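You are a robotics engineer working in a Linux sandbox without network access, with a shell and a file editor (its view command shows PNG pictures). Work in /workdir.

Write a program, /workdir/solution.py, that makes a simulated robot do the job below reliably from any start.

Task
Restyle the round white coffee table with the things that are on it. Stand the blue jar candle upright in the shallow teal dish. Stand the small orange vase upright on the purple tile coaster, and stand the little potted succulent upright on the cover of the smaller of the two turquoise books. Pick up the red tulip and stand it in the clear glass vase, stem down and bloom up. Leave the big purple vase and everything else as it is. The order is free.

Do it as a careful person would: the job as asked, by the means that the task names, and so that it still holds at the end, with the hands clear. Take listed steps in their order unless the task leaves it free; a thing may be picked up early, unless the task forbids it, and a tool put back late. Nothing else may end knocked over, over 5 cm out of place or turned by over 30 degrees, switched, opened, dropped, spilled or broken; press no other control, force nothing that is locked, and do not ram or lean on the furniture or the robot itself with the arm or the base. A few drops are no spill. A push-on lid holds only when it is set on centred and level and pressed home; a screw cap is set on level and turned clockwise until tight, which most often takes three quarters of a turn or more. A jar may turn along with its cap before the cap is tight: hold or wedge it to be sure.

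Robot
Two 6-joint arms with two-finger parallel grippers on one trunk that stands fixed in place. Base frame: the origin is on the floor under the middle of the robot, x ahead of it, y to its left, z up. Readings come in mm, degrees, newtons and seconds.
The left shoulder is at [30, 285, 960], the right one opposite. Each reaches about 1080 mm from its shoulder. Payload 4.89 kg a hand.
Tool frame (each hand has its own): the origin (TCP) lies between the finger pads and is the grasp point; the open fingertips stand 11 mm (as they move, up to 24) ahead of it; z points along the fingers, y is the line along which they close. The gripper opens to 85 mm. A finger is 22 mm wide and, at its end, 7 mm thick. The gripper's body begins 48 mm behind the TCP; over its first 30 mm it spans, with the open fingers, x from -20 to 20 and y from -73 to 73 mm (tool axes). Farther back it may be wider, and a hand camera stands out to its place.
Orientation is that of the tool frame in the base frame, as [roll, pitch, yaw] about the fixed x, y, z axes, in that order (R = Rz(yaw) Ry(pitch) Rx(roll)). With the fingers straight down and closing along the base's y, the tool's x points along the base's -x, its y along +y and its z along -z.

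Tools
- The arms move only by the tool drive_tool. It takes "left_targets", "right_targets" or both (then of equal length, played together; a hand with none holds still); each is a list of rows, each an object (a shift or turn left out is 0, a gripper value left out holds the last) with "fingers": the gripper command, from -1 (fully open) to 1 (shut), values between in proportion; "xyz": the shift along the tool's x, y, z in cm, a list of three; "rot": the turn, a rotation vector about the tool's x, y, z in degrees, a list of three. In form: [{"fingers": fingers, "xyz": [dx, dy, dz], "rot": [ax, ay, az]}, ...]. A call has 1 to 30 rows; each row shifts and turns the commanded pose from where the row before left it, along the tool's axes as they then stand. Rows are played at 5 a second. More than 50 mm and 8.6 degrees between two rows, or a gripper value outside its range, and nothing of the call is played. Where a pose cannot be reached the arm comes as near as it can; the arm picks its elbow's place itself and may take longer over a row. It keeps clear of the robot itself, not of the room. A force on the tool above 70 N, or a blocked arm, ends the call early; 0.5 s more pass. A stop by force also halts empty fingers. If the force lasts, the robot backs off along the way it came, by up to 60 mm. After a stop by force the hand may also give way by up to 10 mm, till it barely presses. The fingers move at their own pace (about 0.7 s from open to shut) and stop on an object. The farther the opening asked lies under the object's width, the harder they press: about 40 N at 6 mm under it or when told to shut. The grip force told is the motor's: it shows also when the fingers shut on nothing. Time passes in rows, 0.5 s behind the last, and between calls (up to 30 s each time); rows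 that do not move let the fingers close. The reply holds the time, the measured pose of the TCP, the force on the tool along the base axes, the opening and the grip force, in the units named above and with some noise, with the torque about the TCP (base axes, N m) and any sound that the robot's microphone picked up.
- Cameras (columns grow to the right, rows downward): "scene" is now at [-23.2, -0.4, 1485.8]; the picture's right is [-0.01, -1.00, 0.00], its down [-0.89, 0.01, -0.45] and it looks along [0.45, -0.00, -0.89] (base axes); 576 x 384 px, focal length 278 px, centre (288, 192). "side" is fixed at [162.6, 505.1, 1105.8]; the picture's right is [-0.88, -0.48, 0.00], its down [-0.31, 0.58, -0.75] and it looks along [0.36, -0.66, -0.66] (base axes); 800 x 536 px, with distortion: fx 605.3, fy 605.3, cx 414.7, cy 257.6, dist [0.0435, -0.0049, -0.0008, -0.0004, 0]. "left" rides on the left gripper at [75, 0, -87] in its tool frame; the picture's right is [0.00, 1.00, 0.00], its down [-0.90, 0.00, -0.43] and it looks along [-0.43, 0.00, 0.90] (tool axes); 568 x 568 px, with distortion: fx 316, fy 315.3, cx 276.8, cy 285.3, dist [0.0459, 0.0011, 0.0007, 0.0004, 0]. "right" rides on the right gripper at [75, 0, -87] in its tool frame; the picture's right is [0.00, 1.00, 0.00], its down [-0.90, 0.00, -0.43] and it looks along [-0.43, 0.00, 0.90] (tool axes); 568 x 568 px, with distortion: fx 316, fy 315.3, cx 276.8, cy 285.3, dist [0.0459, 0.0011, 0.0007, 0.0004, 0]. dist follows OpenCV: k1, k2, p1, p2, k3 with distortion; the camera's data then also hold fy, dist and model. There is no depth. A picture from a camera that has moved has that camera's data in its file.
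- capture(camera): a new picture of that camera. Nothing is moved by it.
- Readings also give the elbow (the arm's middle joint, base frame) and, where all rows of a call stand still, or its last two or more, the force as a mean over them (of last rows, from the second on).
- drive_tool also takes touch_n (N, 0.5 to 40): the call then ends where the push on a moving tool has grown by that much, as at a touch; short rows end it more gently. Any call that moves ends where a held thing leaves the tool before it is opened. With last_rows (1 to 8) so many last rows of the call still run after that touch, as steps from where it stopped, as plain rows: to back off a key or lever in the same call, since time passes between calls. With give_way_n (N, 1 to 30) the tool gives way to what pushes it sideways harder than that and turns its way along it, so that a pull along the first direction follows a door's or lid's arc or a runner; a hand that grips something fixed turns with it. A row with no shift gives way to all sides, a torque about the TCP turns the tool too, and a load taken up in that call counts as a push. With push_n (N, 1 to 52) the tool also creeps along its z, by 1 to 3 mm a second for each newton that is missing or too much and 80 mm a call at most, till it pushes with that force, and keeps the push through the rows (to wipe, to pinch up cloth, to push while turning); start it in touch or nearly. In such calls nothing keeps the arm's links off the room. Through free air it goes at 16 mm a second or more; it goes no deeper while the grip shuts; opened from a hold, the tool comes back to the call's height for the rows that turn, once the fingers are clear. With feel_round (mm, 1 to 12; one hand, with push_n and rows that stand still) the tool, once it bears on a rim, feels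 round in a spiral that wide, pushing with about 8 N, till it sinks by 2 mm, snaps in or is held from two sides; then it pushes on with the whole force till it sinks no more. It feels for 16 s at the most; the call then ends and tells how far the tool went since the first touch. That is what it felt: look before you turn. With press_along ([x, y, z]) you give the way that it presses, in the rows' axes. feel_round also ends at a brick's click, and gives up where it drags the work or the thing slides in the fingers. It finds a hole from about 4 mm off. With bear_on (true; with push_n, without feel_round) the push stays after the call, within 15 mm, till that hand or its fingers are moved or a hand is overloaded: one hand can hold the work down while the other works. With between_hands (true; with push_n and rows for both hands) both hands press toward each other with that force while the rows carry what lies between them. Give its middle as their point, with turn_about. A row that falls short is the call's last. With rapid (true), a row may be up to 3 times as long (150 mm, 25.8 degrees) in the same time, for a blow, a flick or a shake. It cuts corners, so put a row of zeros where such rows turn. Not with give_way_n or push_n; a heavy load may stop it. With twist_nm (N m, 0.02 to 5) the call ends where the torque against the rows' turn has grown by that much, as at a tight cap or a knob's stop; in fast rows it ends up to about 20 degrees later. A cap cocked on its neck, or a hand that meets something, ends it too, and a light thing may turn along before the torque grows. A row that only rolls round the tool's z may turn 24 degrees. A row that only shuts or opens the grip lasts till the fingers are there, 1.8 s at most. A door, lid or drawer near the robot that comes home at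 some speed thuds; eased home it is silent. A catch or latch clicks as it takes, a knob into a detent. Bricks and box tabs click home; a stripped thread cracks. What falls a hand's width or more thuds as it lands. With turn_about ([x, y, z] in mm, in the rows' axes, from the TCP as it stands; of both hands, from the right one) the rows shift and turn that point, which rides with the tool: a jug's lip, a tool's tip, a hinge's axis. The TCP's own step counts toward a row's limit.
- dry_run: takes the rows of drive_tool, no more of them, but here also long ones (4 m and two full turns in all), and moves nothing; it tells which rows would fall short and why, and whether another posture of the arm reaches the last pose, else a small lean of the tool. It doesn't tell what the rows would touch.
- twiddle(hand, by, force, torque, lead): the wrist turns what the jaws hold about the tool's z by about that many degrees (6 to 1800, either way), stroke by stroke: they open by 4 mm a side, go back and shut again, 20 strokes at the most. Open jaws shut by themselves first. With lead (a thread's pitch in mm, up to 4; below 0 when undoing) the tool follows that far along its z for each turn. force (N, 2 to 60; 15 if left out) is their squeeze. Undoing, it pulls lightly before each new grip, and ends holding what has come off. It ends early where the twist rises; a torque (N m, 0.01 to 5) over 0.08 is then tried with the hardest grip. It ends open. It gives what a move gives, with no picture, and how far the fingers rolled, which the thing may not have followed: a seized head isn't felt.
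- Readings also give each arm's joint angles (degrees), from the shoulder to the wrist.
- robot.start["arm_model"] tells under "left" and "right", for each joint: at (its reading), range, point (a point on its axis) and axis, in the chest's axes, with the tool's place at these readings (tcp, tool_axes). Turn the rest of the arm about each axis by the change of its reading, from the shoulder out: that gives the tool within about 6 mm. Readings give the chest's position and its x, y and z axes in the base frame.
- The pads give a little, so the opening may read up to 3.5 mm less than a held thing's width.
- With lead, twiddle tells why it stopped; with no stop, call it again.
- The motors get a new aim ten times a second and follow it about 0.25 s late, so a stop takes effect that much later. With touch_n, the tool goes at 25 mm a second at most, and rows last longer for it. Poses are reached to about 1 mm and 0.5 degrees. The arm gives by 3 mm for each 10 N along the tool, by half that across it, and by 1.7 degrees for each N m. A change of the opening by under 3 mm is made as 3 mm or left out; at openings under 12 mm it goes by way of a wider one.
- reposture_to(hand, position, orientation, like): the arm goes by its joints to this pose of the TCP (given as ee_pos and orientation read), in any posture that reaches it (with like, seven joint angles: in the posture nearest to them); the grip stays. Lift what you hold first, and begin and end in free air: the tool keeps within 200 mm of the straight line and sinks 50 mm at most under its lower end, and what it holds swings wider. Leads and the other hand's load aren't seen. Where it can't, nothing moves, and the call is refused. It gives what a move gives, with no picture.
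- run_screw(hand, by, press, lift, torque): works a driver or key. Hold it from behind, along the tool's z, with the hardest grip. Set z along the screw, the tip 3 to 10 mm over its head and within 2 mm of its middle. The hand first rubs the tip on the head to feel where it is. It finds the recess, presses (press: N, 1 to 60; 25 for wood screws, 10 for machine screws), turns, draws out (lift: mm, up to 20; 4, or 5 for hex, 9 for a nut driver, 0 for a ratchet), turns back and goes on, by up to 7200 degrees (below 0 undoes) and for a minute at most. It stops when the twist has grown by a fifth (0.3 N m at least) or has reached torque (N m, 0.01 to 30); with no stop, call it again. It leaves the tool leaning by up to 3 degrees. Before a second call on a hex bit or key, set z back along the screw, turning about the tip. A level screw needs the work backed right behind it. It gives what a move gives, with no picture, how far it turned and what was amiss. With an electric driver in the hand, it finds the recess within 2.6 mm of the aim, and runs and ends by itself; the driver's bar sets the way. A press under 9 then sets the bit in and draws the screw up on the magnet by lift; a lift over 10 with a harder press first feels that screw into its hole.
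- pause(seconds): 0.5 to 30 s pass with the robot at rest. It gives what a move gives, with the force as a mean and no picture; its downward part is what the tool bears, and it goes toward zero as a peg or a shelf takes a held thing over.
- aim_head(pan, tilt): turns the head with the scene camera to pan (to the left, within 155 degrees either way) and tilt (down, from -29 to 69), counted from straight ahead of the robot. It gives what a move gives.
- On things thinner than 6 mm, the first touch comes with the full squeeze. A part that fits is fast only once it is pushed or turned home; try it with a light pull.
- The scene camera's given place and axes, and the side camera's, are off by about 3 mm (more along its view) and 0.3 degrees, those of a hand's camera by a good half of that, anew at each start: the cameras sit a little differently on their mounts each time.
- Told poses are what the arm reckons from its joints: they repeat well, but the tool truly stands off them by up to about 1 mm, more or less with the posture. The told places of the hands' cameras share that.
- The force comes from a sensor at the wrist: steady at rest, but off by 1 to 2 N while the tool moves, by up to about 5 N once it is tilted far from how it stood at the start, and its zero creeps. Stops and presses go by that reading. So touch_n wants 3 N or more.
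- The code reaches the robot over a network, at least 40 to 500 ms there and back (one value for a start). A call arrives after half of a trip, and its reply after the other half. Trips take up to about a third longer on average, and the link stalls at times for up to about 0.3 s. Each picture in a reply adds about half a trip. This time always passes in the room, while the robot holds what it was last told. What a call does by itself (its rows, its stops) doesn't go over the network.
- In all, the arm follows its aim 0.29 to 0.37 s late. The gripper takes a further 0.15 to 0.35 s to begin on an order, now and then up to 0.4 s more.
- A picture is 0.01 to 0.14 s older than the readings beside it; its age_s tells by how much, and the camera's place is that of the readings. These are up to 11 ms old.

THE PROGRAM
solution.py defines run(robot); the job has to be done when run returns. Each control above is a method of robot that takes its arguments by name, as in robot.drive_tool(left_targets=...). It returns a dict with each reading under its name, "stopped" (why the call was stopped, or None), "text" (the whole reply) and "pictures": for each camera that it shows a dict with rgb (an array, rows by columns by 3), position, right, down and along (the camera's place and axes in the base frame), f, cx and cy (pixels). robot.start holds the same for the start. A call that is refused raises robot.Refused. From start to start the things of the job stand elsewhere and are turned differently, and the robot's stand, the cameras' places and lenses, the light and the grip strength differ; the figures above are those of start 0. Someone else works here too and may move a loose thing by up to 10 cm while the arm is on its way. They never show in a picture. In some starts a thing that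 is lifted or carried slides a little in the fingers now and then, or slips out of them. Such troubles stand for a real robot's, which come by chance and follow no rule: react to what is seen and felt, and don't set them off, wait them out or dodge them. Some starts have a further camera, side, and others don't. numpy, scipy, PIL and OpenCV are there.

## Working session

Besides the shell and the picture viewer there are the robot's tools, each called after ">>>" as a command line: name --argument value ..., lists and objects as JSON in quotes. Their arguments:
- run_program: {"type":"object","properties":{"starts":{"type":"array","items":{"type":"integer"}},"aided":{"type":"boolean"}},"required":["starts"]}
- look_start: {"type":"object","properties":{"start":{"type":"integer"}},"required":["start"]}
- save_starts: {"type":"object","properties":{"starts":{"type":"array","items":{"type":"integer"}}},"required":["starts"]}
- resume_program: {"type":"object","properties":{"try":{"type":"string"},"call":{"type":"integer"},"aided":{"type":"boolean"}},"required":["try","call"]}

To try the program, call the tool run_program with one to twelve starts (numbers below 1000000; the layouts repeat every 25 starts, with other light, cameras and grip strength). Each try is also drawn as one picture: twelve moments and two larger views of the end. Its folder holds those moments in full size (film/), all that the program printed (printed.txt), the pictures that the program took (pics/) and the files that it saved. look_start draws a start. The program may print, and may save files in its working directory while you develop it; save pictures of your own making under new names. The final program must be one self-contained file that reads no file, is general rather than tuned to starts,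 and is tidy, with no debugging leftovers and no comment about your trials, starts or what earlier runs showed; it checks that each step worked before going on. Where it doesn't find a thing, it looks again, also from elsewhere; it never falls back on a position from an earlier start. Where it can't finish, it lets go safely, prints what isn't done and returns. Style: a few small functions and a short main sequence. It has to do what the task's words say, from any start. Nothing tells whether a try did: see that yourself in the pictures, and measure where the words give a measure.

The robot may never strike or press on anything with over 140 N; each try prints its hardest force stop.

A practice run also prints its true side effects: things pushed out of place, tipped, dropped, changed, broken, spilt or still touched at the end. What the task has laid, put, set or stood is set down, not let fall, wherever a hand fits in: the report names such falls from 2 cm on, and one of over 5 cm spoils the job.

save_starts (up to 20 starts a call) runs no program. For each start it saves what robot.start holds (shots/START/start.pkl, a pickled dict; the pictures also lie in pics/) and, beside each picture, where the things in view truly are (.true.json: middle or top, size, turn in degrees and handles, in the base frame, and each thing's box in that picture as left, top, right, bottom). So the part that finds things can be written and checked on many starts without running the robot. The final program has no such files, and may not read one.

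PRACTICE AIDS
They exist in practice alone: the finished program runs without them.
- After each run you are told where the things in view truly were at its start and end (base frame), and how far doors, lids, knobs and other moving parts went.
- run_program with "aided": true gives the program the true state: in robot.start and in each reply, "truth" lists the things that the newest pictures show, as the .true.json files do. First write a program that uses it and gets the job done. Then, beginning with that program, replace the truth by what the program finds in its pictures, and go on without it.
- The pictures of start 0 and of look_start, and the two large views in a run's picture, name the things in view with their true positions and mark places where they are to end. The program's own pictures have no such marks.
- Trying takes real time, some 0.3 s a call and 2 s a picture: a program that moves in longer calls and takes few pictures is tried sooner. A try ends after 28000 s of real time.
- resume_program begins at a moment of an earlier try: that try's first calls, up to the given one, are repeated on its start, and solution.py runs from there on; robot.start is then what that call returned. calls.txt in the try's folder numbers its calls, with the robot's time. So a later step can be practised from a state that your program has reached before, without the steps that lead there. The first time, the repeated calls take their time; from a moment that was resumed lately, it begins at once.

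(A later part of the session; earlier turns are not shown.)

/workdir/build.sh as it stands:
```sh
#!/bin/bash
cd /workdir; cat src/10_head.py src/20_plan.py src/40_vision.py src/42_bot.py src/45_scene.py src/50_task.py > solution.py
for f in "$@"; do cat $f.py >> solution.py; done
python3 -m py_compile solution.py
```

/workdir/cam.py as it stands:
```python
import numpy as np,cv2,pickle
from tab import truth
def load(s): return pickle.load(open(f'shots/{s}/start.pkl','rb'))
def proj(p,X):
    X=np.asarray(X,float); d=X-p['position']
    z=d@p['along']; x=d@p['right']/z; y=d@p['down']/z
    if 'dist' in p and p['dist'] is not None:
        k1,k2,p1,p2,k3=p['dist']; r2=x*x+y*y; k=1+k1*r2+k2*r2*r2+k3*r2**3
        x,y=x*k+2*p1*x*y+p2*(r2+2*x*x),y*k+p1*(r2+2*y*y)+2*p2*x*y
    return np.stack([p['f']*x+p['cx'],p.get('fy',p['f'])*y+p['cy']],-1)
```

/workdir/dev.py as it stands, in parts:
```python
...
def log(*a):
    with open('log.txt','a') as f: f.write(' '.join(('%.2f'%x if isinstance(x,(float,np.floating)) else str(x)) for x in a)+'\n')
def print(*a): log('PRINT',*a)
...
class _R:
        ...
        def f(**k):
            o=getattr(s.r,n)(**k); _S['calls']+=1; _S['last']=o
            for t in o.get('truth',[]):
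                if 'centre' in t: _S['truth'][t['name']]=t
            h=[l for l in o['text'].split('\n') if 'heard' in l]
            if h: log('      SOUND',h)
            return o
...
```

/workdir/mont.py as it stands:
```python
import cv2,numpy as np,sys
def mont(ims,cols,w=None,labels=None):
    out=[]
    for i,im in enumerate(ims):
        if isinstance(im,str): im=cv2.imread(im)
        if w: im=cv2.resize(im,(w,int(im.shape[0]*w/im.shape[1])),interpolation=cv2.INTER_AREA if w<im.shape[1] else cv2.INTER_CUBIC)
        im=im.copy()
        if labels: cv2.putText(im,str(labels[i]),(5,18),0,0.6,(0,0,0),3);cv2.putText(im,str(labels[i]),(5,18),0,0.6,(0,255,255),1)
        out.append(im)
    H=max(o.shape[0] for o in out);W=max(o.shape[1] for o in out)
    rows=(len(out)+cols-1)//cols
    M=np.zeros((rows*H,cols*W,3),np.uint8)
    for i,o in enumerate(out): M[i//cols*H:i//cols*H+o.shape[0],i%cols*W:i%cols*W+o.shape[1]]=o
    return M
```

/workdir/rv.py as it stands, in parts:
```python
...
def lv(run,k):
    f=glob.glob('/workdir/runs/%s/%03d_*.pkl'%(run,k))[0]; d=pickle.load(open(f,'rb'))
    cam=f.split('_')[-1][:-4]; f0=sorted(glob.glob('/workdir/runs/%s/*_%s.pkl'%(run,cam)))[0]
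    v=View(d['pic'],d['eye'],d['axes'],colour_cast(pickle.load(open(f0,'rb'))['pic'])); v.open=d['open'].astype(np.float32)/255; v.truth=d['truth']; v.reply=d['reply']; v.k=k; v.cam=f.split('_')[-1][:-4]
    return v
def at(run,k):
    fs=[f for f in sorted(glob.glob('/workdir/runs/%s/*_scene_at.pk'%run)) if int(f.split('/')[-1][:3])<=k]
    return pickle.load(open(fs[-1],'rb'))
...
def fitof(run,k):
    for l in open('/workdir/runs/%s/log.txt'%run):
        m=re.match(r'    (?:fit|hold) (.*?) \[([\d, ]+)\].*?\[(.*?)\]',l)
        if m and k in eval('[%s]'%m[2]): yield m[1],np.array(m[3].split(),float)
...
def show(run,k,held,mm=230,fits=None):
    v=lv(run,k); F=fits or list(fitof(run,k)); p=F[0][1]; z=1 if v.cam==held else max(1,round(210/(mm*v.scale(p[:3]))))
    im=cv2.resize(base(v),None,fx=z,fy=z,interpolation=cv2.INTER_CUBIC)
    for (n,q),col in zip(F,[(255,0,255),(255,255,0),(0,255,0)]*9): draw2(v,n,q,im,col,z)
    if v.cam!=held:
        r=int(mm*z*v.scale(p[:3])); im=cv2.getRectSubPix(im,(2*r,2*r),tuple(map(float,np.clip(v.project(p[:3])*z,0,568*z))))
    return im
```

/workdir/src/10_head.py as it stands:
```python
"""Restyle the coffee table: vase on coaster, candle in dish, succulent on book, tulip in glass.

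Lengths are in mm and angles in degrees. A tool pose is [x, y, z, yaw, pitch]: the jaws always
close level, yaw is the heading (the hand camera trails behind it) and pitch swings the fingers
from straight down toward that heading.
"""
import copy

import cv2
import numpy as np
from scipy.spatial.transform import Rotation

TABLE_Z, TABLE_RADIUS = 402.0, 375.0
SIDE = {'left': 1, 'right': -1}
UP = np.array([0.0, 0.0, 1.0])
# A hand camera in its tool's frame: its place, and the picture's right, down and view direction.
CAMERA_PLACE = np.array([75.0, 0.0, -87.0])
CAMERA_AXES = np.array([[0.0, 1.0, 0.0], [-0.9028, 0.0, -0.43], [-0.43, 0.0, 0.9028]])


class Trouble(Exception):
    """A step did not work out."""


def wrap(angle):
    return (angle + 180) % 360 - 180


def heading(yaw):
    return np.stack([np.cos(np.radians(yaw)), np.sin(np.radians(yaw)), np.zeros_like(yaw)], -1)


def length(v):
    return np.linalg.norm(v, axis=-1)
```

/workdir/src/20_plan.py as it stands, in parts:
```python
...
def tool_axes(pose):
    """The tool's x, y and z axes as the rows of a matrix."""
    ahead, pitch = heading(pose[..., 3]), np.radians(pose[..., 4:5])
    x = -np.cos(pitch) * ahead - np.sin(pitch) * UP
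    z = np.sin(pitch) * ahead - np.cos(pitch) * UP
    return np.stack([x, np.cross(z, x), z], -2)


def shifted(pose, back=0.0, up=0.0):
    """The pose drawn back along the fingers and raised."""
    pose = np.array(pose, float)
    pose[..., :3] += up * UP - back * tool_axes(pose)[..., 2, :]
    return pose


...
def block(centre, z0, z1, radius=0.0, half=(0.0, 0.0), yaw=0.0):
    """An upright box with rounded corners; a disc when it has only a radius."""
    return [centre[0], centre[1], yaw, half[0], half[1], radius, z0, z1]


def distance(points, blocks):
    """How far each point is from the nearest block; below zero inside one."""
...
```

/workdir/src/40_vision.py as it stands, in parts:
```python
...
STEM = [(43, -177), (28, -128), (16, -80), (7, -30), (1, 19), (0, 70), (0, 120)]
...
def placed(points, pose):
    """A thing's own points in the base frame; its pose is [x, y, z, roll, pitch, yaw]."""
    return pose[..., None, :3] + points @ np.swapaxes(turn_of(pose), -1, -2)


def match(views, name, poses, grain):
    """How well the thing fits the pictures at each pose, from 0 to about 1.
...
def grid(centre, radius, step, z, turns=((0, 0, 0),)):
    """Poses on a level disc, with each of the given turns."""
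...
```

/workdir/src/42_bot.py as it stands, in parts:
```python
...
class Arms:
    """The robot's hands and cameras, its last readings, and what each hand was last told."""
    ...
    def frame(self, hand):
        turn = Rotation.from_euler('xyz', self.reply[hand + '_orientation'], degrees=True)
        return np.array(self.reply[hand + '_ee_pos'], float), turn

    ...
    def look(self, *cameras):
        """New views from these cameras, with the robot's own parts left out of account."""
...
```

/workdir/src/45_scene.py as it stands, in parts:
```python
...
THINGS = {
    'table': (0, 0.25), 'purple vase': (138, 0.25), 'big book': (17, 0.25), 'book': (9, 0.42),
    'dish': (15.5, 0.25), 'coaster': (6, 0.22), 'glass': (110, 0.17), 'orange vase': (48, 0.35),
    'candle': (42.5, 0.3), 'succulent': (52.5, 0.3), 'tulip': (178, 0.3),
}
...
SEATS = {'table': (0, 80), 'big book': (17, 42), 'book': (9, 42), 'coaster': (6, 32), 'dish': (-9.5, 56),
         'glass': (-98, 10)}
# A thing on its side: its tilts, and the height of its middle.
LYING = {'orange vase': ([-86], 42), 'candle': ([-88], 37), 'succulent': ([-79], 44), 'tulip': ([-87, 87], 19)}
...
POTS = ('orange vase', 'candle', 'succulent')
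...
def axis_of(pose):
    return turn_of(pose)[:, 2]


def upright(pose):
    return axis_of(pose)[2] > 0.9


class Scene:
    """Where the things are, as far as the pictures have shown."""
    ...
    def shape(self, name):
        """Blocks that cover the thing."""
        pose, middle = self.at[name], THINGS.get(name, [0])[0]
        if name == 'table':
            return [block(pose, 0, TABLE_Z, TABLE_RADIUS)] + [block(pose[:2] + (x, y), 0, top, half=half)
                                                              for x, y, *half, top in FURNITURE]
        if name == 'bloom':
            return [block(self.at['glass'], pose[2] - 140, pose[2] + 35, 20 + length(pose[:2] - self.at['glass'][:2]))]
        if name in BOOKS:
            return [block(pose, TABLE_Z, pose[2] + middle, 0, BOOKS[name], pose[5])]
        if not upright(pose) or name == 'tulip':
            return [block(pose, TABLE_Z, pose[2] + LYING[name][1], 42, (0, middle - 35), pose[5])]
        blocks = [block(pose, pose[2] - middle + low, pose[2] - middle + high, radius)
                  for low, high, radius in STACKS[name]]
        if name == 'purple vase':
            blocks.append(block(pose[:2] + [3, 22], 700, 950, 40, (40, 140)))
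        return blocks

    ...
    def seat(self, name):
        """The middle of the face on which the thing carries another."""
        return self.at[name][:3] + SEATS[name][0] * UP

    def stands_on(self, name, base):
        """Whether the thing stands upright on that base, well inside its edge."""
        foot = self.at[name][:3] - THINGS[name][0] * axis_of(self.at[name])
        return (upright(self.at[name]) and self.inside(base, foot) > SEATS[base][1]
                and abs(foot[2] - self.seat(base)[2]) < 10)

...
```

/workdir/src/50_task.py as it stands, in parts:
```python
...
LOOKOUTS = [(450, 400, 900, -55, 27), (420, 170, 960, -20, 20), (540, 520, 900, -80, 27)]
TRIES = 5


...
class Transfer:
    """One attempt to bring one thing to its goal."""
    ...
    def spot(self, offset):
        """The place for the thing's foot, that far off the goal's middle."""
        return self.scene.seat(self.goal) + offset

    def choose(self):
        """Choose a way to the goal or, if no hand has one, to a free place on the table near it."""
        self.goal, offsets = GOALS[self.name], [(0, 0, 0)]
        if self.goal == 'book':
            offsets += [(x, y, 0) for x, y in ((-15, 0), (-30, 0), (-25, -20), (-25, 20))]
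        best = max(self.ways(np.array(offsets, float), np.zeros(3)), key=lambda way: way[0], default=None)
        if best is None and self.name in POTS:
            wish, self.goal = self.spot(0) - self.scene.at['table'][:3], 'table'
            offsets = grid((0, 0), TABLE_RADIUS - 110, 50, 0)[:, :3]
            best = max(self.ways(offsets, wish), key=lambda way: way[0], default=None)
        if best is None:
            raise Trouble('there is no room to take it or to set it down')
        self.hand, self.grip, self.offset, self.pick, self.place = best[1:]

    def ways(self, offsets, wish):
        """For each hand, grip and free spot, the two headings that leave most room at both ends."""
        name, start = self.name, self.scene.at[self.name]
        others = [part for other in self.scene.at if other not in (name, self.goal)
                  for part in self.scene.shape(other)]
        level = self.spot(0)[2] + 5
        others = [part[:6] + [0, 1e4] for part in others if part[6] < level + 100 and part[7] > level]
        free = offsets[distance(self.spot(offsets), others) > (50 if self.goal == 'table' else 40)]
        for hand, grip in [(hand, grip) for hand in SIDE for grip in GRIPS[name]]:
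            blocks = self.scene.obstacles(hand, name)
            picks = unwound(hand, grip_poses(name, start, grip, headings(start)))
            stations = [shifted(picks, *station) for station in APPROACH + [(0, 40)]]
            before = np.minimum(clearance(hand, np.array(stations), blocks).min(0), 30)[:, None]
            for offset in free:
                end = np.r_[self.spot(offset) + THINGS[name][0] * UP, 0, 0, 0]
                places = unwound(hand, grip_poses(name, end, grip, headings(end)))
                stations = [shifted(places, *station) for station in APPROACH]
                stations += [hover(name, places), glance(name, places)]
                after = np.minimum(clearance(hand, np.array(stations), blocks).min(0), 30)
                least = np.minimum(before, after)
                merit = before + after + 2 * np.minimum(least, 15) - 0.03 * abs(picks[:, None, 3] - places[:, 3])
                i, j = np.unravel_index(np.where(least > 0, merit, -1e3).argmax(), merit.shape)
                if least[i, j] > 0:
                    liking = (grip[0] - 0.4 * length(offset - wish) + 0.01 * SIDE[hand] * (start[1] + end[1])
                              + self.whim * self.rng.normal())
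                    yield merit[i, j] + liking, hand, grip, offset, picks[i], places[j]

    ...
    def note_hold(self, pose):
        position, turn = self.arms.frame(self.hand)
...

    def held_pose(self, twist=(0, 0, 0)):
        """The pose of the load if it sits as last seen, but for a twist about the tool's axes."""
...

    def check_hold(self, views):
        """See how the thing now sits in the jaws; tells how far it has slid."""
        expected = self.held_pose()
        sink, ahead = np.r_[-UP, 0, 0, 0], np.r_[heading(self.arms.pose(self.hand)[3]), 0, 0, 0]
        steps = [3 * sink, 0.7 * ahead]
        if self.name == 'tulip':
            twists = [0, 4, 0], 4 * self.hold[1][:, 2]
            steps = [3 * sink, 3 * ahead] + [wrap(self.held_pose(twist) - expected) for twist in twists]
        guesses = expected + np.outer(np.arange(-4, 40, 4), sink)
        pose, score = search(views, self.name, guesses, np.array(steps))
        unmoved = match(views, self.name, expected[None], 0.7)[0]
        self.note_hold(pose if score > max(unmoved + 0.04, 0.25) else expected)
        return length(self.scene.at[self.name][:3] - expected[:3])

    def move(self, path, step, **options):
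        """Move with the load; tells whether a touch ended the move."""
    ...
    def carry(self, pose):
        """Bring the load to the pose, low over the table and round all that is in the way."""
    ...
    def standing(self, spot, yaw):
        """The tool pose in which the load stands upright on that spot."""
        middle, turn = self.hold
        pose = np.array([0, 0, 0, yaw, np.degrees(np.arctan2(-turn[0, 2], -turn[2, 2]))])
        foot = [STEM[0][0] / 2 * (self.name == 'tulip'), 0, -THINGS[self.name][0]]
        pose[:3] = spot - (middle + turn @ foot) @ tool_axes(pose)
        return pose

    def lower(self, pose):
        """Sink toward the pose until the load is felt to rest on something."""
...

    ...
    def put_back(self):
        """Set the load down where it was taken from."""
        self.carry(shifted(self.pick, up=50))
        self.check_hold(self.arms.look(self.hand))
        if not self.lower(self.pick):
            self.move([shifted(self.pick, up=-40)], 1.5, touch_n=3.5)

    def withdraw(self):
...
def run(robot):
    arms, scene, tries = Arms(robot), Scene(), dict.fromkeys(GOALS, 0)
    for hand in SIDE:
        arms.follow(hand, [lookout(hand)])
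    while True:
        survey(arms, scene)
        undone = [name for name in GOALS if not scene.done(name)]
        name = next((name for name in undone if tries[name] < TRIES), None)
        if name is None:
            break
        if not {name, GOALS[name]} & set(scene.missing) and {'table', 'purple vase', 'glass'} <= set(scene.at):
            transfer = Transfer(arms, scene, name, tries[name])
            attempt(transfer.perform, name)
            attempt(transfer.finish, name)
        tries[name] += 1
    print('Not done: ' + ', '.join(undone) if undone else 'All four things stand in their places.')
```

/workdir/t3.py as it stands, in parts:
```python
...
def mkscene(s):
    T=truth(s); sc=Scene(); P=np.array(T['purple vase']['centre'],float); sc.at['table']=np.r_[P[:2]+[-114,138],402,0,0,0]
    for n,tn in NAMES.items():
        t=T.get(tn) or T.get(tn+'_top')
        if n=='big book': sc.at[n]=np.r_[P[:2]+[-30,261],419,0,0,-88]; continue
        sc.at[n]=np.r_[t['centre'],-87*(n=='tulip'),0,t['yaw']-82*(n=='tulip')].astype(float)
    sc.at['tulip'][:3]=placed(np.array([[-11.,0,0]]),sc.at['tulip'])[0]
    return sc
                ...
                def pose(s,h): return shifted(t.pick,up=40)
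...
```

```bash
cd /workdir; python3 ih.py tulip '014_*'; awk '/^CHOOSE tulip/,0' runs/014_start12/log.txt | cut -c1-170
```

```text
014_start1 [531.1 -61.8 421.  -87.    0.  172.3] 
   108:sl0 s0.41 end[221 -44 162] tilt3/7 e3 111:sl19 s0.53 end[231 -45 171] tilt62/59 e16 114:sl16 s0.42 end[221 -45 158] tilt89/88 e6
014_start10 [418.7 -16.2 421.  -87.    0.  172.6] 
   120:sl13 s0.51 end[215 -43 162] tilt-1/7 e14 123:sl11 s0.61 end[225 -45 161] tilt60/58 e4 126:sl0 s0.42 end[225 -45 161] tilt90/88 e4
014_start12 [419.6 -10.2 421.  -87.    0.  172.4] 
   125:sl8 s0.47 end[210 -41 178] tilt6/8 e10 128:sl3 s0.53 end[213 -41 170] tilt57/56 e12 131:sl20 s0.47 end[227 -41 184] tilt89/89 e21 134:sl18 s0.53 end[212 -41 176] tilt61/60 e11 137:sl7 s0.51 end[216 -40 181] tilt89/89 e14
014_start20 [ 468.8 -140.4  421.   -87.     0.   172.3] 
   124:sl17 s0.46 end[212 -43 167] tilt2/7 e17 127:sl11 s0.51 end[217 -44 167] tilt62/59 e7 130:sl0 s0.45 end[217 -44 167] tilt90/87 e7
014_start5 [469.6   3.7 421.  -87.    0.  172.4] 
   123:sl0 s0.41 end[222 -43 163] tilt4/8 e3 126:sl11 s0.53 end[223 -43 170] tilt58/55 e10 129:sl0 s0.41 end[223 -43 170] tilt89/88 e11
014_start7 [477.8 -12.1 421.  -87.    0.  172.6] 
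   56:sl4 s0.46 end[218 -44 167] tilt5/7 e4 59:sl5 s0.54 end[217 -44 163] tilt58/56 e9 62:sl0 s0.40 end[217 -44 163] tilt89/89 e9
014_start8 [399.7 -27.  421.  -87.    0.  351.8] 
   61:sl26 s0.50 end[220 -45 161] tilt11/8 e25 64:sl13 s0.53 end[234 -45 132] tilt53/51 e14 67:sl5 s0.44 end[239 -45 116] tilt86/87 e11
014_start9 [525.3 -12.1 421.  -87.    0.  172.2] 
   56:sl0 s0.42 end[222 -43 162] tilt3/7 e4 59:sl6 s0.57 end[220 -43 164] tilt60/58 e6 62:sl0 s0.42 end[220 -43 164] tilt90/89 e8
CHOOSE tulip glass right (4, 55, 6, 276) [0. 0. 0.] [ 407.5 -109.9  432.1  -98.   -32. ] [ 545.3 -198.3  690.  -100.    55. ]
  #255 436.80 r [ 400.7 -158.7  567.5  -98.1  -31.8] F [0.8, -0.5, 1.0] w 85.10 
  #256 jaws 24 -> 24.00 0.10 [1.7, -0.5, 1.9]
    fit tulip [121] [419.2 -10.9 421.  -87.    0.  172.5] 0.56 err [ 2.3 -0.5  0. ] tilt 7  
  #258 442.40 r [ 400.5 -155.5  509.   -97.6  -31.8] F [1.1, -0.8, 1.0] w 23.70 
    fit tulip [122] [419.3 -11.4 421.  -87.    0.  172.4] 0.55 err [ 2.4 -1.   0. ] tilt 7  
  #260 445.60 r [ 403.8 -131.2  470.3  -97.6  -32.4] F [0.9, -0.8, 1.4] w 24.00 
    fit tulip [123] [419.6 -10.2 421.  -87.    0.  172.4] 0.60 err [2.7 0.2 0. ] tilt 7  
  #262 449.50 r [ 406.6 -107.1  431.7  -97.6  -31.8] F [1.3, -1.5, 1.6] w 23.70 
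  #264 jaws 0 -> 6.70 43.90 [1.2, -1.4, 1.5]
  #265 453.00 r [ 406.7 -107.5  471.5  -97.5  -31.8] F [1.1, -0.4, 0.9] w 6.70 
    hold tulip [125, 126, 127] slid 8.93 [420.  -12.2 452.2 -84.3   7.2 172.8] 0.47 err [  3.2  -1.9 -10.1] tilt 8 BIG
  #269 460.10 r [ 565.3 -193.3  945.5  -99.9   22.9] F [-1.1, -0.6, -0.8] w 6.70 
    hold tulip [128, 129, 130] slid 2.47 [ 572.1 -156.4  856.6  -32.6    3.2  174.1] 0.53 err [  2.2 -11.2  -4. ] tilt 56 BIG
    fit glass [128, 129, 130] [ 544.4 -208.6  512.     0.     0.     0. ] 0.32 err [ 0.4 -2.6  0. ] tilt 0  
  #273 464.30 r [ 566.7 -193.1  942.4  -99.6   55.5] F [-2.2, 0.5, -0.3] w 6.70 
  #275 475.70 r [ 566.  -193.1  699.5 -100.1   55.4] F [-2.3, 0.1, -0.6] w 6.70 
  #276 478.10 r [ 567.  -192.9  690.7 -100.1   56. ] F [-2.1, 0.4, 1.2] w 6.70 STOP stopped in row 9 (right hand): the force on the tool changed by as much as 
    hold tulip [131, 132, 133] slid 19.65 [ 564.  -211.7  576.2    1.1    0.6  174. ] 0.47 err [  1.1 -13.5 -17. ] tilt 89 BIG
    fit glass [131, 132, 133] [ 543.9 -208.   512.     0.     0.     0. ] 0.29 err [-0.1 -2.   0. ] tilt 0  
  #281 485.50 r [ 566.1 -194.5  942.3 -100.    55.6] F [-2.2, -0.1, -1.4] w 6.70 
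  #282 488.50 r [ 566.9 -194.4  962.9 -100.1   24.7] F [-0.8, -0.1, -0.6] w 6.70 
    hold tulip [134, 135, 136] slid 17.90 [ 574.5 -158.9  871.7  -29.     3.7  174.7] 0.53 err [  1.6 -10.8  -2.1] tilt 60 BIG
    fit glass [134, 135, 136] [ 543.9 -208.1  512.     0.     0.     0. ] 0.35 err [-0.1 -2.1  0. ] tilt 0  
  #286 492.50 r [ 565.5 -195.9  944.3  -99.8   54.1] F [-2.4, 1.1, -0.4] w 6.70 
  #288 503.80 r [ 565.7 -195.8  702.5  -99.8   54.1] F [-1.8, 0.0, -0.2] w 6.70 
  #289 506.20 r [ 565.7 -195.6  692.6  -99.7   54.1] F [-1.8, -0.1, 0.1] w 6.70 STOP stopped in row 9 (right hand): the force on the tool changed by as much as 
    hold tulip [137, 138, 139] slid 6.79 [ 564.  -210.3  588.7   -0.4    0.3  178.8] 0.51 err [  2.  -13.   -3.4] tilt 89 BIG
    fit glass [137, 138, 139] [ 543.4 -206.8  512.     0.     0.     0. ] 0.27 err [-0.6 -0.8  0. ] tilt 0  
  #294 jaws 85 -> 85.10 0.00 [-2.3, 0.3, -0.5]
  #295 513.90 r [ 571.4 -160.3  719.6  -99.8   53.6] F [-2.3, -0.4, -1.0] w 85.10 
  #296 515.30 r [ 577.4 -124.9  746.7  -99.7   53.1] F [-1.9, -0.7, 0.4] w 85.10 
  #297 516.60 r [ 577.4 -124.4  805.5  -99.8   53.6] F [-2.3, 0.5, -1.0] w 85.10 
  #298 522.00 r [ 449.1 -398.8  901.8   55.    26.7] F [0.6, -0.2, 0.3] w 85.10 
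SURVEY t 522.00 pic 142 cpu 6 missing [] done ['orange vase', 'succulent', 'tulip'] [ 582.7 -218.6  735.3   16.7   -4.4    0. ]
PRINT Not done: candle
END real 732 cpu 119
```

```bash
cd /workdir && cat > a.py <<'E'
from rv import *
ims=[]
for run,ks in (('014_start12',(125,131)),('014_start8',(61,))):
  for k in ks:
    for j in range(3):
        F=[f for f in fitof(run,k+j) if f[0]=='tulip']
        ims.append(cv2.resize(show(run,k+j,'right',230,F),(480,480)))
cv2.imwrite('v/a.png',np.vstack([np.hstack(ims[i:i+3]) for i in range(0,9,3)]))
E
python3 a.py
```

```text
(no output)
```

View /workdir/v/a.png

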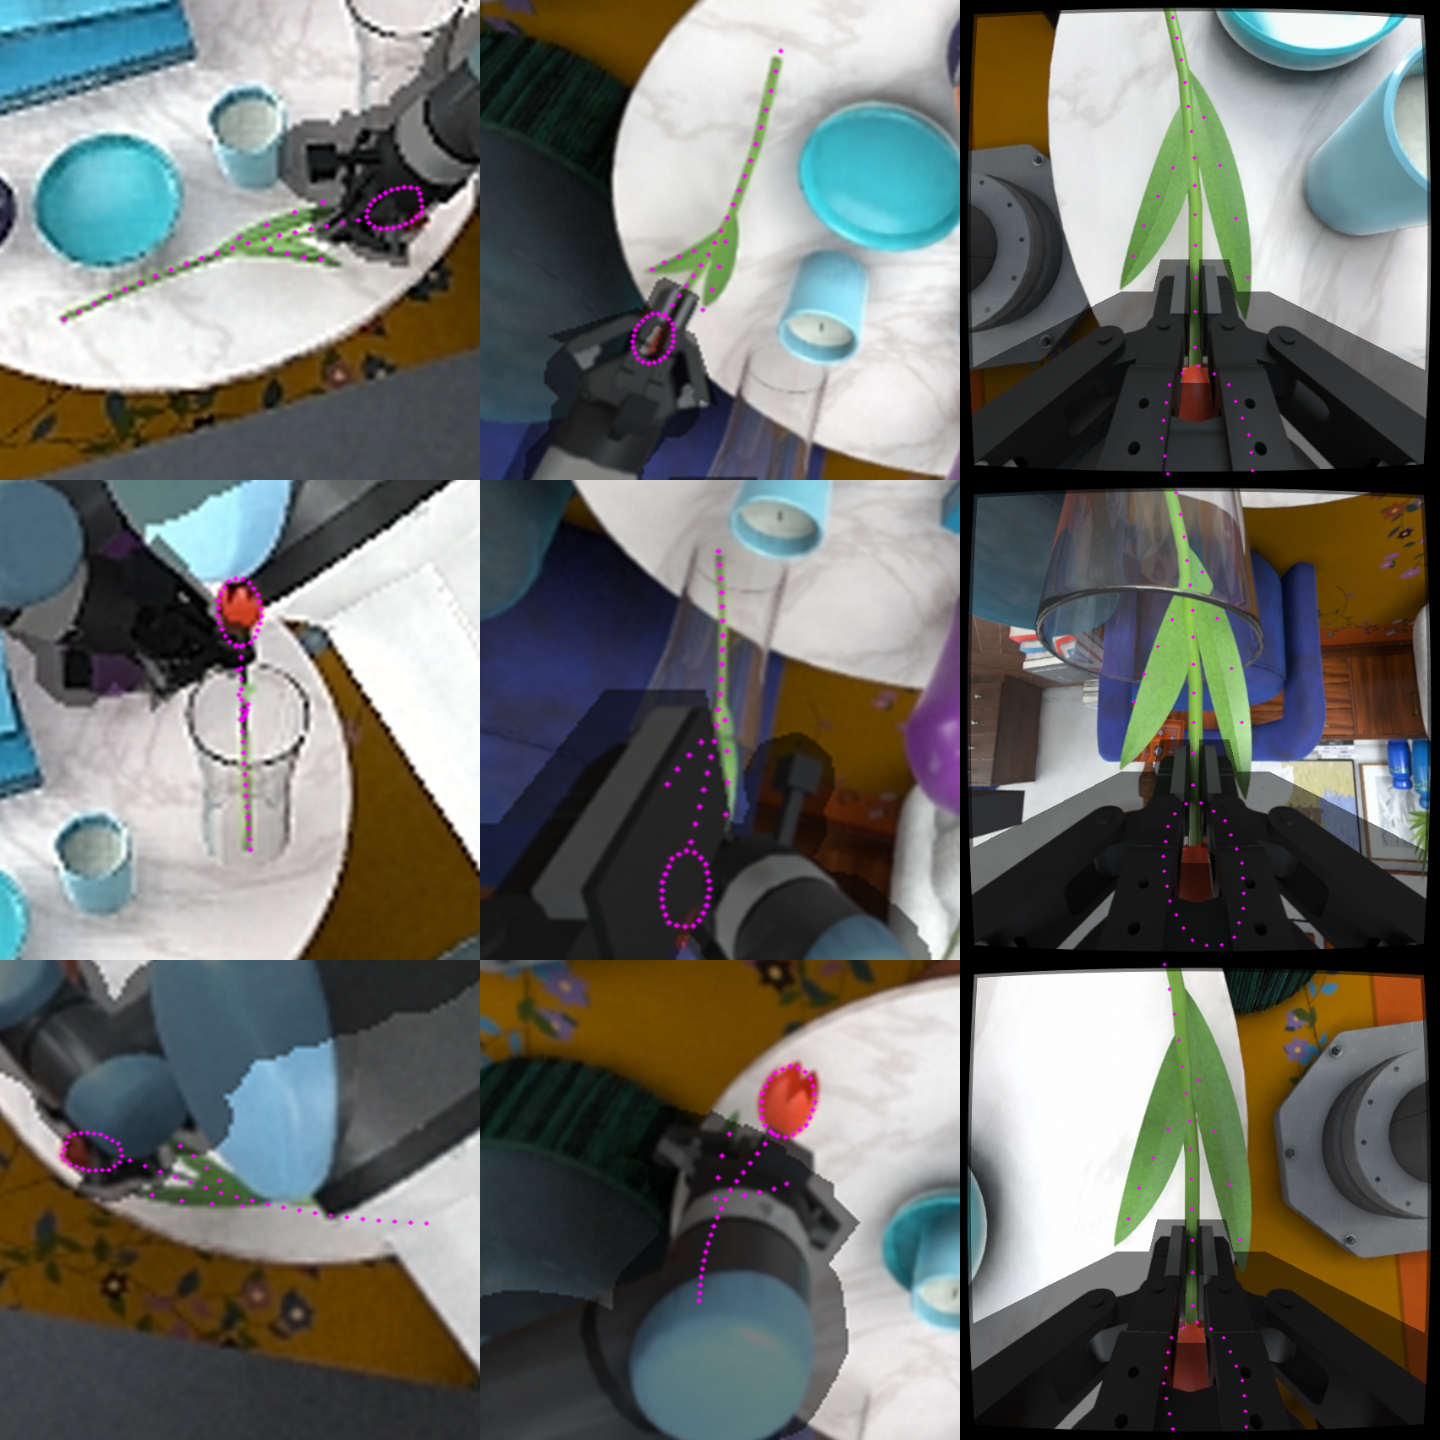

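```bash
cd /workdir && python3 - <<'E'
def sub(p,a,b):
    s=open(p).read(); assert s.count(a)==1,(p,a,s.count(a)); open(p,'w').write(s.replace(a,b))
S='src/45_scene.py'; T='src/50_task.py'
sub(S,"""            return [block(pose, TABLE_Z, pose[2] + LYING[name][1], 42, (0, middle - 35), pose[5])]
""","""            foot, top = placed(np.array([foot_of(name), middle * UP]), pose)
            yaw = np.degrees(np.arctan2(top[1] - foot[1], top[0] - foot[0]))
            return [block((foot + top) / 2, TABLE_Z, pose[2] + LYING[name][1], 42, (middle - 35, 0), yaw)]
""")
sub(S,"""def upright(pose):""","""def foot_of(name):
    \"\"\"The point on which a thing stands, in its own frame.\"\"\"
    return np.array([STEM[0][0] * (name == 'tulip'), 0, -THINGS[name][0]])


def upright(pose):""")
sub(S,"""        foot = self.at[name][:3] - THINGS[name][0] * axis_of(self.at[name])
""","""        foot = placed(foot_of(name)[None], self.at[name])[0]
""")
sub(S,"abs(foot[2] - self.seat(base)[2]) < 10)","abs(foot[2] - self.seat(base)[2]) < THINGS[name][0] / 5)")
sub(S,"'glass': (-98, 10)}","'glass': (-98, 0)}")
sub(T,"""        foot = [STEM[0][0] / 2 * (self.name == 'tulip'), 0, -THINGS[self.name][0]]
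        pose[:3] = spot - (middle + turn @ foot) @ tool_axes(pose)
""","""        pose[:3] = spot - (middle + turn @ (foot_of(self.name) * [0.5, 1, 1])) @ tool_axes(pose)
""")
sub(T,"""        \"\"\"The tool pose in which the load stands upright on that spot.\"\"\"""","""        \"\"\"The tool pose in which the load stands upright, with its foot and its axis about that spot.\"\"\"""")
sub(T,"""        best = max(self.ways(np.array(offsets, float), np.zeros(3)), key=lambda way: way[0], default=None)
        if best is None and self.name in POTS:
            wish, self.goal = self.spot(0) - self.scene.at['table'][:3], 'table'
            offsets = grid((0, 0), TABLE_RADIUS - 110, 50, 0)[:, :3]
""","""        offsets = self.free(np.array(offsets, float), 38)
        best = max(self.ways(offsets, np.zeros(3)), key=lambda way: way[0], default=None)
        if best is None and len(offsets) and self.name in POTS:
            wish, self.goal = self.spot(0) - self.scene.at['table'][:3], 'table'
            offsets = self.free(grid((0, 0), TABLE_RADIUS - 110, 50, 0)[:, :3], 50)
""")
sub(T,"""    def ways(self, offsets, wish):
        \"\"\"For each hand, grip and free spot, the two headings that leave most room at both ends.\"\"\"
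        name, start = self.name, self.scene.at[self.name]
        others = [part for other in self.scene.at if other not in (name, self.goal)
                  for part in self.scene.shape(other)]
        level = self.spot(0)[2] + 5
        others = [part[:6] + [0, 1e4] for part in others if part[6] < level + 100 and part[7] > level]
        free = offsets[distance(self.spot(offsets), others) > (50 if self.goal == 'table' else 40)]
""","""    def free(self, offsets, room):
        \"\"\"Those spots on the goal that have so much room around them.\"\"\"
        others = [part for other in self.scene.at if other not in (self.name, self.goal)
                  for part in self.scene.shape(other)]
        level = self.spot(0)[2] + 5
        others = [part[:6] + [0, 1e4] for part in others if part[6] < level + 100 and part[7] > level]
        return offsets[distance(self.spot(offsets), others) > room]

    def ways(self, offsets, wish):
        \"\"\"For each hand, grip and spot, the two headings that leave most room at both ends.\"\"\"
        name, start = self.name, self.scene.at[self.name]
""")
sub(T,"for offset in free:","for offset in offsets:")
sub(T,"""        sink, ahead = np.r_[-UP, 0, 0, 0], np.r_[heading(self.arms.pose(self.hand)[3]), 0, 0, 0]
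        steps = [3 * sink, 0.7 * ahead]
        if self.name == 'tulip':
            twists = [0, 4, 0], 4 * self.hold[1][:, 2]
            steps = [3 * sink, 3 * ahead] + [wrap(self.held_pose(twist) - expected) for twist in twists]
        guesses = expected + np.outer(np.arange(-4, 40, 4), sink)
        pose, score""","""        if self.name == 'tulip':
            guesses = np.array([self.held_pose([0, swing, 0]) for swing in range(-30, 31, 2)])
            steps = [wrap(self.held_pose(twist) - expected) for twist in ([0, 1, 0], 4 * self.hold[1][:, 2])]
        else:
            sink, ahead = np.r_[-UP, 0, 0, 0], np.r_[heading(self.arms.pose(self.hand)[3]), 0, 0, 0]
            guesses, steps = expected + np.outer(np.arange(-4, 44, 4), sink), [3 * sink, 0.7 * ahead]
        pose, score""")
sub(T,"""        self.carry(shifted(self.pick, up=50))
        self.check_hold(self.arms.look(self.hand))
        if not self.lower(self.pick):
            self.move([shifted(self.pick, up=-40)], 1.5, touch_n=3.5)
""","""        if length(self.arms.pose(self.hand) - self.pick) > 50:
            self.carry(shifted(self.pick, up=50))
        self.move([shifted(self.pick, up=-40)], 1.5, touch_n=3.5)
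""")
sub(T,"""        name = next((name for name in undone if tries[name] < TRIES), None)
        if name is None:
            break
""","""        name = min(undone, key=lambda name: tries[name] // IN_A_ROW, default=None)
        if name is None or tries[name] >= TRIES:
            break
""")
sub(T,"TRIES = 5\n","# How often a thing is tried before the others have their turn, and how often in all.\nIN_A_ROW, TRIES = 3, 6\n")
sub('t3.py',"t['yaw']-82*","t['yaw']-98*")
E
./build.sh; python3 ih.py tulip '014_*'; (python3 t3.py 0 > /tmp/t3a.txt & python3 t3.py 1 > /tmp/t3b.txt; wait; sort -n /tmp/t3a.txt /tmp/t3b.txt | sed 's/ [0-9]*s//g')
```

```text
014_start1 [531.1 -61.8 421.  -87.    0.  172.3] 
   108:sl0 s0.41 end[221 -44 162] tilt3/7 e3 111:sl10 s0.48 end[226 -45 153] tilt61/59 e6 114:sl0 s0.39 end[226 -45 153] tilt88/88 e4
014_start10 [418.7 -16.2 421.  -87.    0.  172.6] 
   120:sl5 s0.49 end[216 -43 171] tilt5/7 e5 123:sl5 s0.56 end[226 -41 157] tilt65/58 e3 126:sl0 s0.39 end[226 -41 157] tilt86/88 e3
014_start12 [419.6 -10.2 421.  -87.    0.  172.4] 
   125:sl4 s0.45 end[213 -41 175] tilt5/8 e6 128:sl5 s0.47 end[223 -42 160] tilt59/56 e5 131:sl0 s0.37 end[223 -42 160] tilt88/89 e5 134:sl0 s0.50 end[223 -42 160] tilt61/60 e5 137:sl0 s0.44 end[223 -42 160] tilt89/89 e6
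014_start20 [ 468.8 -140.4  421.   -87.     0.   172.3] 
   124:sl5 s0.44 end[216 -44 170] tilt6/7 e5 127:sl0 s0.48 end[216 -44 170] tilt63/59 e6 130:sl0 s0.47 end[216 -44 170] tilt88/87 e6
014_start5 [469.6   3.7 421.  -87.    0.  172.4] 
   123:sl0 s0.41 end[222 -43 163] tilt4/8 e3 126:sl0 s0.40 end[222 -43 163] tilt58/55 e3 129:sl0 s0.38 end[222 -43 163] tilt89/88 e4
014_start7 [477.8 -12.1 421.  -87.    0.  172.6] 
   56:sl4 s0.46 end[217 -44 169] tilt5/7 e5 59:sl8 s0.51 end[222 -43 158] tilt61/56 e7 62:sl0 s0.39 end[222 -43 158] tilt86/89 e7
014_start8 [399.7 -27.  421.  -87.    0.  351.8] 
   61:sl20 s0.46 end[263 -43  69] tilt-9/8 e19 64:sl0 s0.37 end[263 -43  69] tilt41/51 e20 67:sl0 s0.31 end[263 -43  69] tilt77/87 e20
014_start9 [525.3 -12.1 421.  -87.    0.  172.2] 
   56:sl0 s0.42 end[222 -43 162] tilt3/7 e4 59:sl8 s0.55 end[222 -45 156] tilt62/58 e5 62:sl0 s0.39 end[222 -45 156] tilt88/89 e8
0 l p45 y-30>-60 c31/33 z553 | l p30 y-60>-60 c42/17 z543 | r p45 y90>-10 c32/26 z718 | r p75 y-98>-100 c4/30 z945
1 l p45 y-30>-60 c31/33 z551 | r p30 y-60>-60 c35/17 z543 | r p45 y90>10 c32/18 z718 o32 | r p55 y-98>-100 c16/55 z945
2 l p45 y-10>20 c30/33 z553 | l p30 y-130>-130 c34/17 z544 | r p45 y120>10 c34/18 z720 o32 | r p55 y-98>-100 c16/55 z945
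3 l p45 y-10>20 c30/33 z553 | l p30 y-70>-70 c32/17 z545 | r p45 y80>0 c36/28 z717 o30 | r p55 y-98>-100 c16/53 z945
4 l p45 y-10>20 c30/33 z552 | l p30 y-50>-50 c42/17 z542 | r p45 y90>10 c32/14 z719 o32 | r p55 y-98>-100 c16/55 z945
5 l p35 y-100>-100 c33/33 z552 | l p30 y-60>-60 c38/17 z543 | r p45 y90>10 c32/22 z719 o30 | r p55 y-98>-100 c16/55 z945
6 l p45 y-10>10 c30/33 z553 | l p15 y-20>-20 c35/16 z542 | r p45 y90>-10 c32/36 z714 o15 | l p65 y-98>-100 c16/33 z945
7 l p45 y-10>20 c30/33 z553 | l p30 y-130>-130 c35/17 z545 | r p45 y60>-0 c36/13 z724 o30 | r p55 y-98>-100 c16/55 z945
8 l p45 y-30>-60 c31/31 z553 | r p30 y-100>-110 c30/17 z544 | r p45 y90>-0 c32/24 z719 o15 | r p65 y82>80 c16/36 z945
9 l p45 y-10>20 c30/33 z553 | l p30 y-50>-50 c42/17 z542 | r p45 y120>20 c21/5 z727 o32 | r p55 y-98>-100 c16/49 z945
10 l p45 y-10>20 c30/33 z553 | l p30 y-40>-40 c42/17 z542 | r p45 y120>-10 c33/33 z722 o15 | r p55 y-98>-100 c16/55 z945
11 l p35 y-100>-100 c33/33 z552 | l p30 y-60>-60 c34/17 z543 | r p45 y100>10 c35/8 z716 o32 | r p55 y-98>-100 c16/55 z945
12 l p45 y-30>-70 c31/33 z553 | l p30 y-60>-60 c35/17 z543 | r p45 y70>-10 c36/30 z710 o15 | r p55 y-98>-100 c16/55 z945
13 l p35 y-120>-120 c33/33 z552 | l p30 y-130>-130 c35/17 z544 | r p45 y80>-0 c36/30 z710 o30 | r p55 y-97>-100 c16/55 z945
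14 l p45 y-30>-60 c31/30 z552 | l p30 y-60>-60 c35/17 z544 | r p35 y70>0 c43/12 z725 o30 | r p55 y-98>-100 c16/54 z945
15 l p45 y-10>20 c30/33 z551 | l p30 y-70>-70 c35/17 z544 | r p45 y110>0 c35/24 z720 o15 | r p55 y-98>-100 c16/54 z945
16 l p45 y-30>-60 c31/33 z552 | l p30 y-60>-60 c42/17 z542 | RELAY | r p-45 y-70>110 c41/29 z642 o112 | l p35 y-40>-40 c31/43 z571 | r p55 y-98>-100 c16/55 z945
17 l p45 y-10>20 c30/33 z553 | r p30 y-110>-130 c30/17 z539 | r p45 y90>-10 c32/26 z714 | r p55 y-98>-100 c16/55 z945
18 l p45 y-30>-70 c31/30 z551 | l p30 y-130>-130 c34/17 z544 | r p45 y80>10 c35/25 z714 o30 | r p55 y-98>-100 c16/55 z945
19 l p35 y-120>-120 c33/33 z553 | l p30 y-40>-40 c37/17 z541 | r p45 y90>-10 c32/30 z718 o15 | r p55 y-98>-100 c16/55 z945
20 l p45 y-10>10 c30/33 z552 | r p30 y-60>-60 c30/17 z544 | r p45 y70>-20 c39/39 z709 | r p55 y-98>-100 c16/55 z945
21 l p35 y-100>-100 c33/33 z553 | l p30 y-130>-130 c39/17 z543 | r p45 y90>10 c32/25 z719 o30 | r p55 y-98>-100 c16/55 z945
22 l p45 y-10>-0 c30/33 z552 | r p15 y-40>-40 c34/16 z541 | l p35 y-50>-50 c31/43 z571 | r p55 y-98>-100 c16/55 z945
23 l p45 y-10>20 c30/29 z551 | r p15 y-20>-20 c35/16 z542 | r p45 y90>-10 c32/31 z719 o15 | r p55 y-98>-100 c16/55 z945
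24 l p35 y-100>-100 c33/33 z553 | l p30 y-40>-40 c27/17 z541 | r p35 y70>-0 c43/4 z726 o30 | r p55 y-98>-100 c16/51 z945
```

```bash
cd /workdir && cat > ih2.py <<'E'
from rv import *
def mkarms(reply):
    a=Arms.__new__(Arms); a.reply=reply; return a
name='tulip'
for run in [r[5:] for a in sys.argv[1:] for r in sorted(glob.glob('runs/'+a))]:
    t=None; last=None
    for l in open('runs/%s/log.txt'%run):
        if l.startswith('CHOOSE'): hand=l.split('(')[0].split()[-1]; t=None
        m=re.match(r'    (fit|hold) %s \[([\d, ]+)\].*?\[(.*?)\]'%name,l)
        if not m: continue
        ks=eval('[%s]'%m[2]); p=np.array(m[3].split(),float)
        if m[1]=='fit': last=p,ks[0]; continue
        V=[lv(run,k) for k in ks]
        if t is None:
            sc=Scene(); sc.at=at(run,ks[0]); t=Transfer(mkarms(lv(run,last[1]+1).reply),sc,name,0); t.hand=hand; t.note_hold(last[0]); t.hold[0][1]=0; n=0
        t.arms.reply=V[0].reply; n+=1
        if n>2: continue
        sw=[-20,-15,-10,-6,-3,0,3,6,10,15,20]
        P=np.array([[t.held_pose(np.array([0,s,0])+tw*t.hold[1][:,2]) for tw in (-8,-4,0,4,8)] for s in sw])
        f=lambda W:(match(W,name,P.reshape(-1,6),.7).reshape(len(sw),-1).max(1)*100).round().astype(int)
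        print(run[4:],ks[0],'%.2f'%match(V,name,t.held_pose()[None],.7)[0],f(V),f(V[2:]))
E
python3 ih2.py '014_*'
```

```text
start1 108 0.41 [26 32 35 40 43 44 40 35 32 28 27] [35 40 42 44 47 47 44 42 41 37 36]
start1 111 0.41 [26 30 31 36 43 42 33 31 32 32 31] [35 40 41 44 45 44 42 40 40 36 35]
start10 120 0.43 [35 37 39 44 46 44 40 36 37 33 29] [40 42 43 46 47 45 41 38 37 35 35]
start10 123 0.48 [31 32 34 40 45 48 38 40 39 35 26] [42 42 44 46 46 44 41 39 37 36 35]
start12 125 0.40 [34 37 40 42 43 44 40 38 37 32 30] [36 41 43 44 45 46 42 41 37 36 35]
start12 128 0.38 [28 32 36 39 41 39 33 31 32 32 28] [37 41 43 44 44 45 41 41 37 36 35]
start20 124 0.37 [35 37 39 42 44 40 36 37 36 35 33] [38 41 44 46 48 46 43 42 38 38 37]
start20 127 0.45 [30 33 36 40 48 45 40 38 35 29 25] [39 42 44 46 47 44 41 41 37 37 36]
start5 123 0.41 [34 36 38 40 41 43 41 39 34 33 30] [38 41 42 43 44 46 44 42 38 37 36]
start5 126 0.40 [26 29 31 36 41 40 34 33 33 32 27] [37 39 41 41 41 42 40 38 35 34 33]
start7 56 0.41 [35 37 39 42 45 44 39 36 33 32 31] [39 41 44 44 47 45 43 41 37 37 36]
start7 59 0.42 [27 29 31 37 44 43 38 35 35 30 25] [40 42 44 44 45 43 42 41 37 36 36]
start8 61 0.42 [39 40 42 43 43 43 44 45 45 44 42] [43 43 45 45 43 40 39 39 38 37 34]
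start8 64 0.30 [31 33 36 36 35 31 30 33 36 31 25] [41 41 42 42 41 38 36 36 35 34 31]
start9 56 0.42 [26 30 35 41 44 44 42 37 31 27 27] [36 40 43 45 47 45 45 42 38 37 36]
start9 59 0.50 [27 30 32 37 49 50 42 41 38 30 26] [37 40 42 45 46 44 43 41 37 36 35]
```

```bash
cd /workdir && cat > ed.py <<'E'
def sub(p,a,b):
    p={'H':'src/10_head.py','P':'src/20_plan.py','V':'src/40_vision.py','B':'src/42_bot.py','S':'src/45_scene.py','T':'src/50_task.py'}.get(p,p)
    s=open(p).read(); assert s.count(a)==1,(p,a,s.count(a)); open(p,'w').write(s.replace(a,b))
E
python3 - <<'E'
from ed import sub
sub('T',"""        unmoved = match(views, self.name, expected[None], 0.7)[0]
        self.note_hold(pose if score > max(unmoved + 0.04, 0.25) else expected)
""","""        needed = match(views, self.name, expected[None], 0.7)[0] + 0.03 + 0.0025 * length(pose[:3] - expected[:3])
        self.note_hold(pose if score > max(needed, 0.25) else expected)
""")
E
(python3 ih.py tulip '014_*' > /tmp/a.txt & (python3 ih.py candle '014_start1*' '014_start5'; python3 ih.py 'orange vase' '014_start5' '011_*'; python3 ih.py succulent '011_*') > /tmp/b.txt 2>&1; wait; grep sl /tmp/a.txt; grep -v '^0' /tmp/b.txt | grep -v 'sl[0-5] .*sl[0-5] .*sl[0-5] ' | cut -c1-200)
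```

```text
   108:sl0 s0.41 end[221 -44 162] tilt3/7 e3 111:sl10 s0.48 end[226 -45 153] tilt61/59 e6 114:sl0 s0.39 end[226 -45 153] tilt88/88 e4
   120:sl5 s0.49 end[216 -43 171] tilt5/7 e5 123:sl5 s0.56 end[226 -41 157] tilt65/58 e3 126:sl0 s0.39 end[226 -41 157] tilt86/88 e3
   125:sl4 s0.45 end[213 -41 175] tilt5/8 e6 128:sl5 s0.47 end[223 -42 160] tilt59/56 e5 131:sl0 s0.37 end[223 -42 160] tilt88/89 e5 134:sl0 s0.50 end[223 -42 160] tilt61/60 e5 137:sl0 s0.44 end[223 -42 160] tilt89/89 e6
   124:sl5 s0.44 end[216 -44 170] tilt6/7 e5 127:sl0 s0.48 end[216 -44 170] tilt63/59 e6 130:sl0 s0.47 end[216 -44 170] tilt88/87 e6
   123:sl2 s0.44 end[225 -43 158] tilt3/8 e3 126:sl10 s0.48 end[227 -45 152] tilt58/55 e4 129:sl0 s0.37 end[227 -45 152] tilt88/88 e4
   56:sl4 s0.46 end[217 -44 169] tilt5/7 e5 59:sl8 s0.51 end[222 -43 158] tilt61/56 e7 62:sl0 s0.39 end[222 -43 158] tilt86/89 e7
   61:sl0 s0.42 end[246 -42 121] tilt3/8 e3 64:sl18 s0.47 end[237 -51 128] tilt57/51 e13 67:sl13 s0.41 end[253 -51  94] tilt85/87 e3
   56:sl0 s0.42 end[222 -43 162] tilt3/7 e4 59:sl8 s0.55 end[222 -45 156] tilt62/58 e5 62:sl0 s0.39 end[222 -45 156] tilt88/89 e8
   56:sl5 s0.54 e[-1 -1 -5] [639.7 -91.9 444.5   0.    0.    0. ] 
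   82:sl39 s0.53 e[ 0 -1  1]
   40:sl6 s0.47 e[ 1 -1 -5] 43:sl0 s0.45 e[ 2 -1 -5] 46:sl0 s0.52 e[ 1 -2 -6] [537.5 -34.6 444.5   0.    0.    0. ] 
   56:sl7 s0.50 e[ 1 -2 -6] 59:sl0 s0.43 e[ 1 -2 -6] 62:sl0 s0.47 e[ 1 -2 -5] [536.4 -34.9 444.5   0.    0.    0. ] 
   88:sl24 s0.51 e[ 1  0 -2] 91:sl0 s0.45 e[ 1  0 -2]
   48:sl35 s0.54 e[ 2 -1 -1] 51:sl0 s0.52 e[ 2 -1 -1] [575.6 -28.3 444.5   0.    0.    0. ] 
   8:sl30 s0.73 e[1 0 0] [849.9 108.6 502.    0.    0.    0. ] 
   8:sl25 s0.56 e[1 2 0] 11:sl0 s0.56 e[1 1 0] [808.7  94.9 502.    0.    0.    0. ] 
   19:sl6 s0.60 e[-1  1 -1] 22:sl0 s0.56 e[-1  1 -1] 25:sl0 s0.49 e[-1  1 -1]
   8:sl7 s0.60 e[0 0 0] 11:sl0 s0.57 e[ 0  0 -1] 14:sl0 s0.52 e[ 0 -1  0]
   14:sl6 s0.57 e[-2  1 -1] 17:sl0 s0.58 e[-1  1 -1] 20:sl0 s0.51 e[-1  1 -1]
   41:sl4 s0.64 e[ 0  2 -4] [854.7 140.5 502.    0.    0.    0. ] 
   46:sl0 s0.60 e[ 0 -2  0] 49:sl9 s0.49 e[-2  0 -2] 52:sl0 s0.46 e[-1  0 -2]
   51:sl20 s0.47 e[-1  3 -1] 54:sl0 s0.42 e[-1  2 -1] [ 679.9 -272.7  454.5    0.     0.     0. ] 
   40:sl14 s0.49 e[2 0 1] 43:sl0 s0.49 e[-1  1  1] 46:sl0 s0.51 e[-1  1  1]
```

```bash
cd /workdir && cat > mv.py <<'E'
# which things truly moved while not being the target?
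import pickle,glob,re,sys,numpy as np
N={'orange vase':'small orange vase','candle':'jar candle','succulent':'succulent','tulip':'red tulip'}
for run in [r for a in sys.argv[1:] for r in sorted(glob.glob('runs/'+a))]:
    tg={}; cur=None; held=False
    for l in open(run+'/log.txt'):
        if l.startswith('CHOOSE'): cur=re.match(r'CHOOSE (.*?) \w+ (left|right)',l)[1]; held=False
        if 'jaws 0' in l: held=True
        m=re.match(r'    (?:fit|hold) .*? \[([\d, ]+)\]',l)
        if m:
            for k in eval('[%s]'%m[1]): tg.setdefault(k,(cur,held))
    last={}; o=[]; cur=(None,False)
    for f in sorted(glob.glob(run+'/[0-9][0-9][0-9]_*.pkl')):
        k=int(f.split('/')[-1][:3]); T=pickle.load(open(f,'rb'))['truth']; cur=tg.get(k,cur)
        for n,t in T.items():
            c=np.array(t['centre'])
            if n in last and np.linalg.norm(c-last[n])>6 and not (N.get(cur[0])==n and cur[1]): o.append('%d:%s moved %s (target %s)'%(k,n,c-last[n],cur[0]))
            last[n]=c
    print(run[5:],o)
E
python3 mv.py '011_*' '014_*'
```

```text
011_start1 []
011_start10 []
011_start16 []
011_start5 []
011_start7 []
011_start9 []
014_start1 []
014_start10 []
014_start12 []
014_start20 ['4:small orange vase moved [18. 96.  0.] (target orange vase)']
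014_start5 []
014_start7 []
014_start8 ['21:jar candle moved [ 48. -65.   0.] (target candle)']
014_start9 []
```

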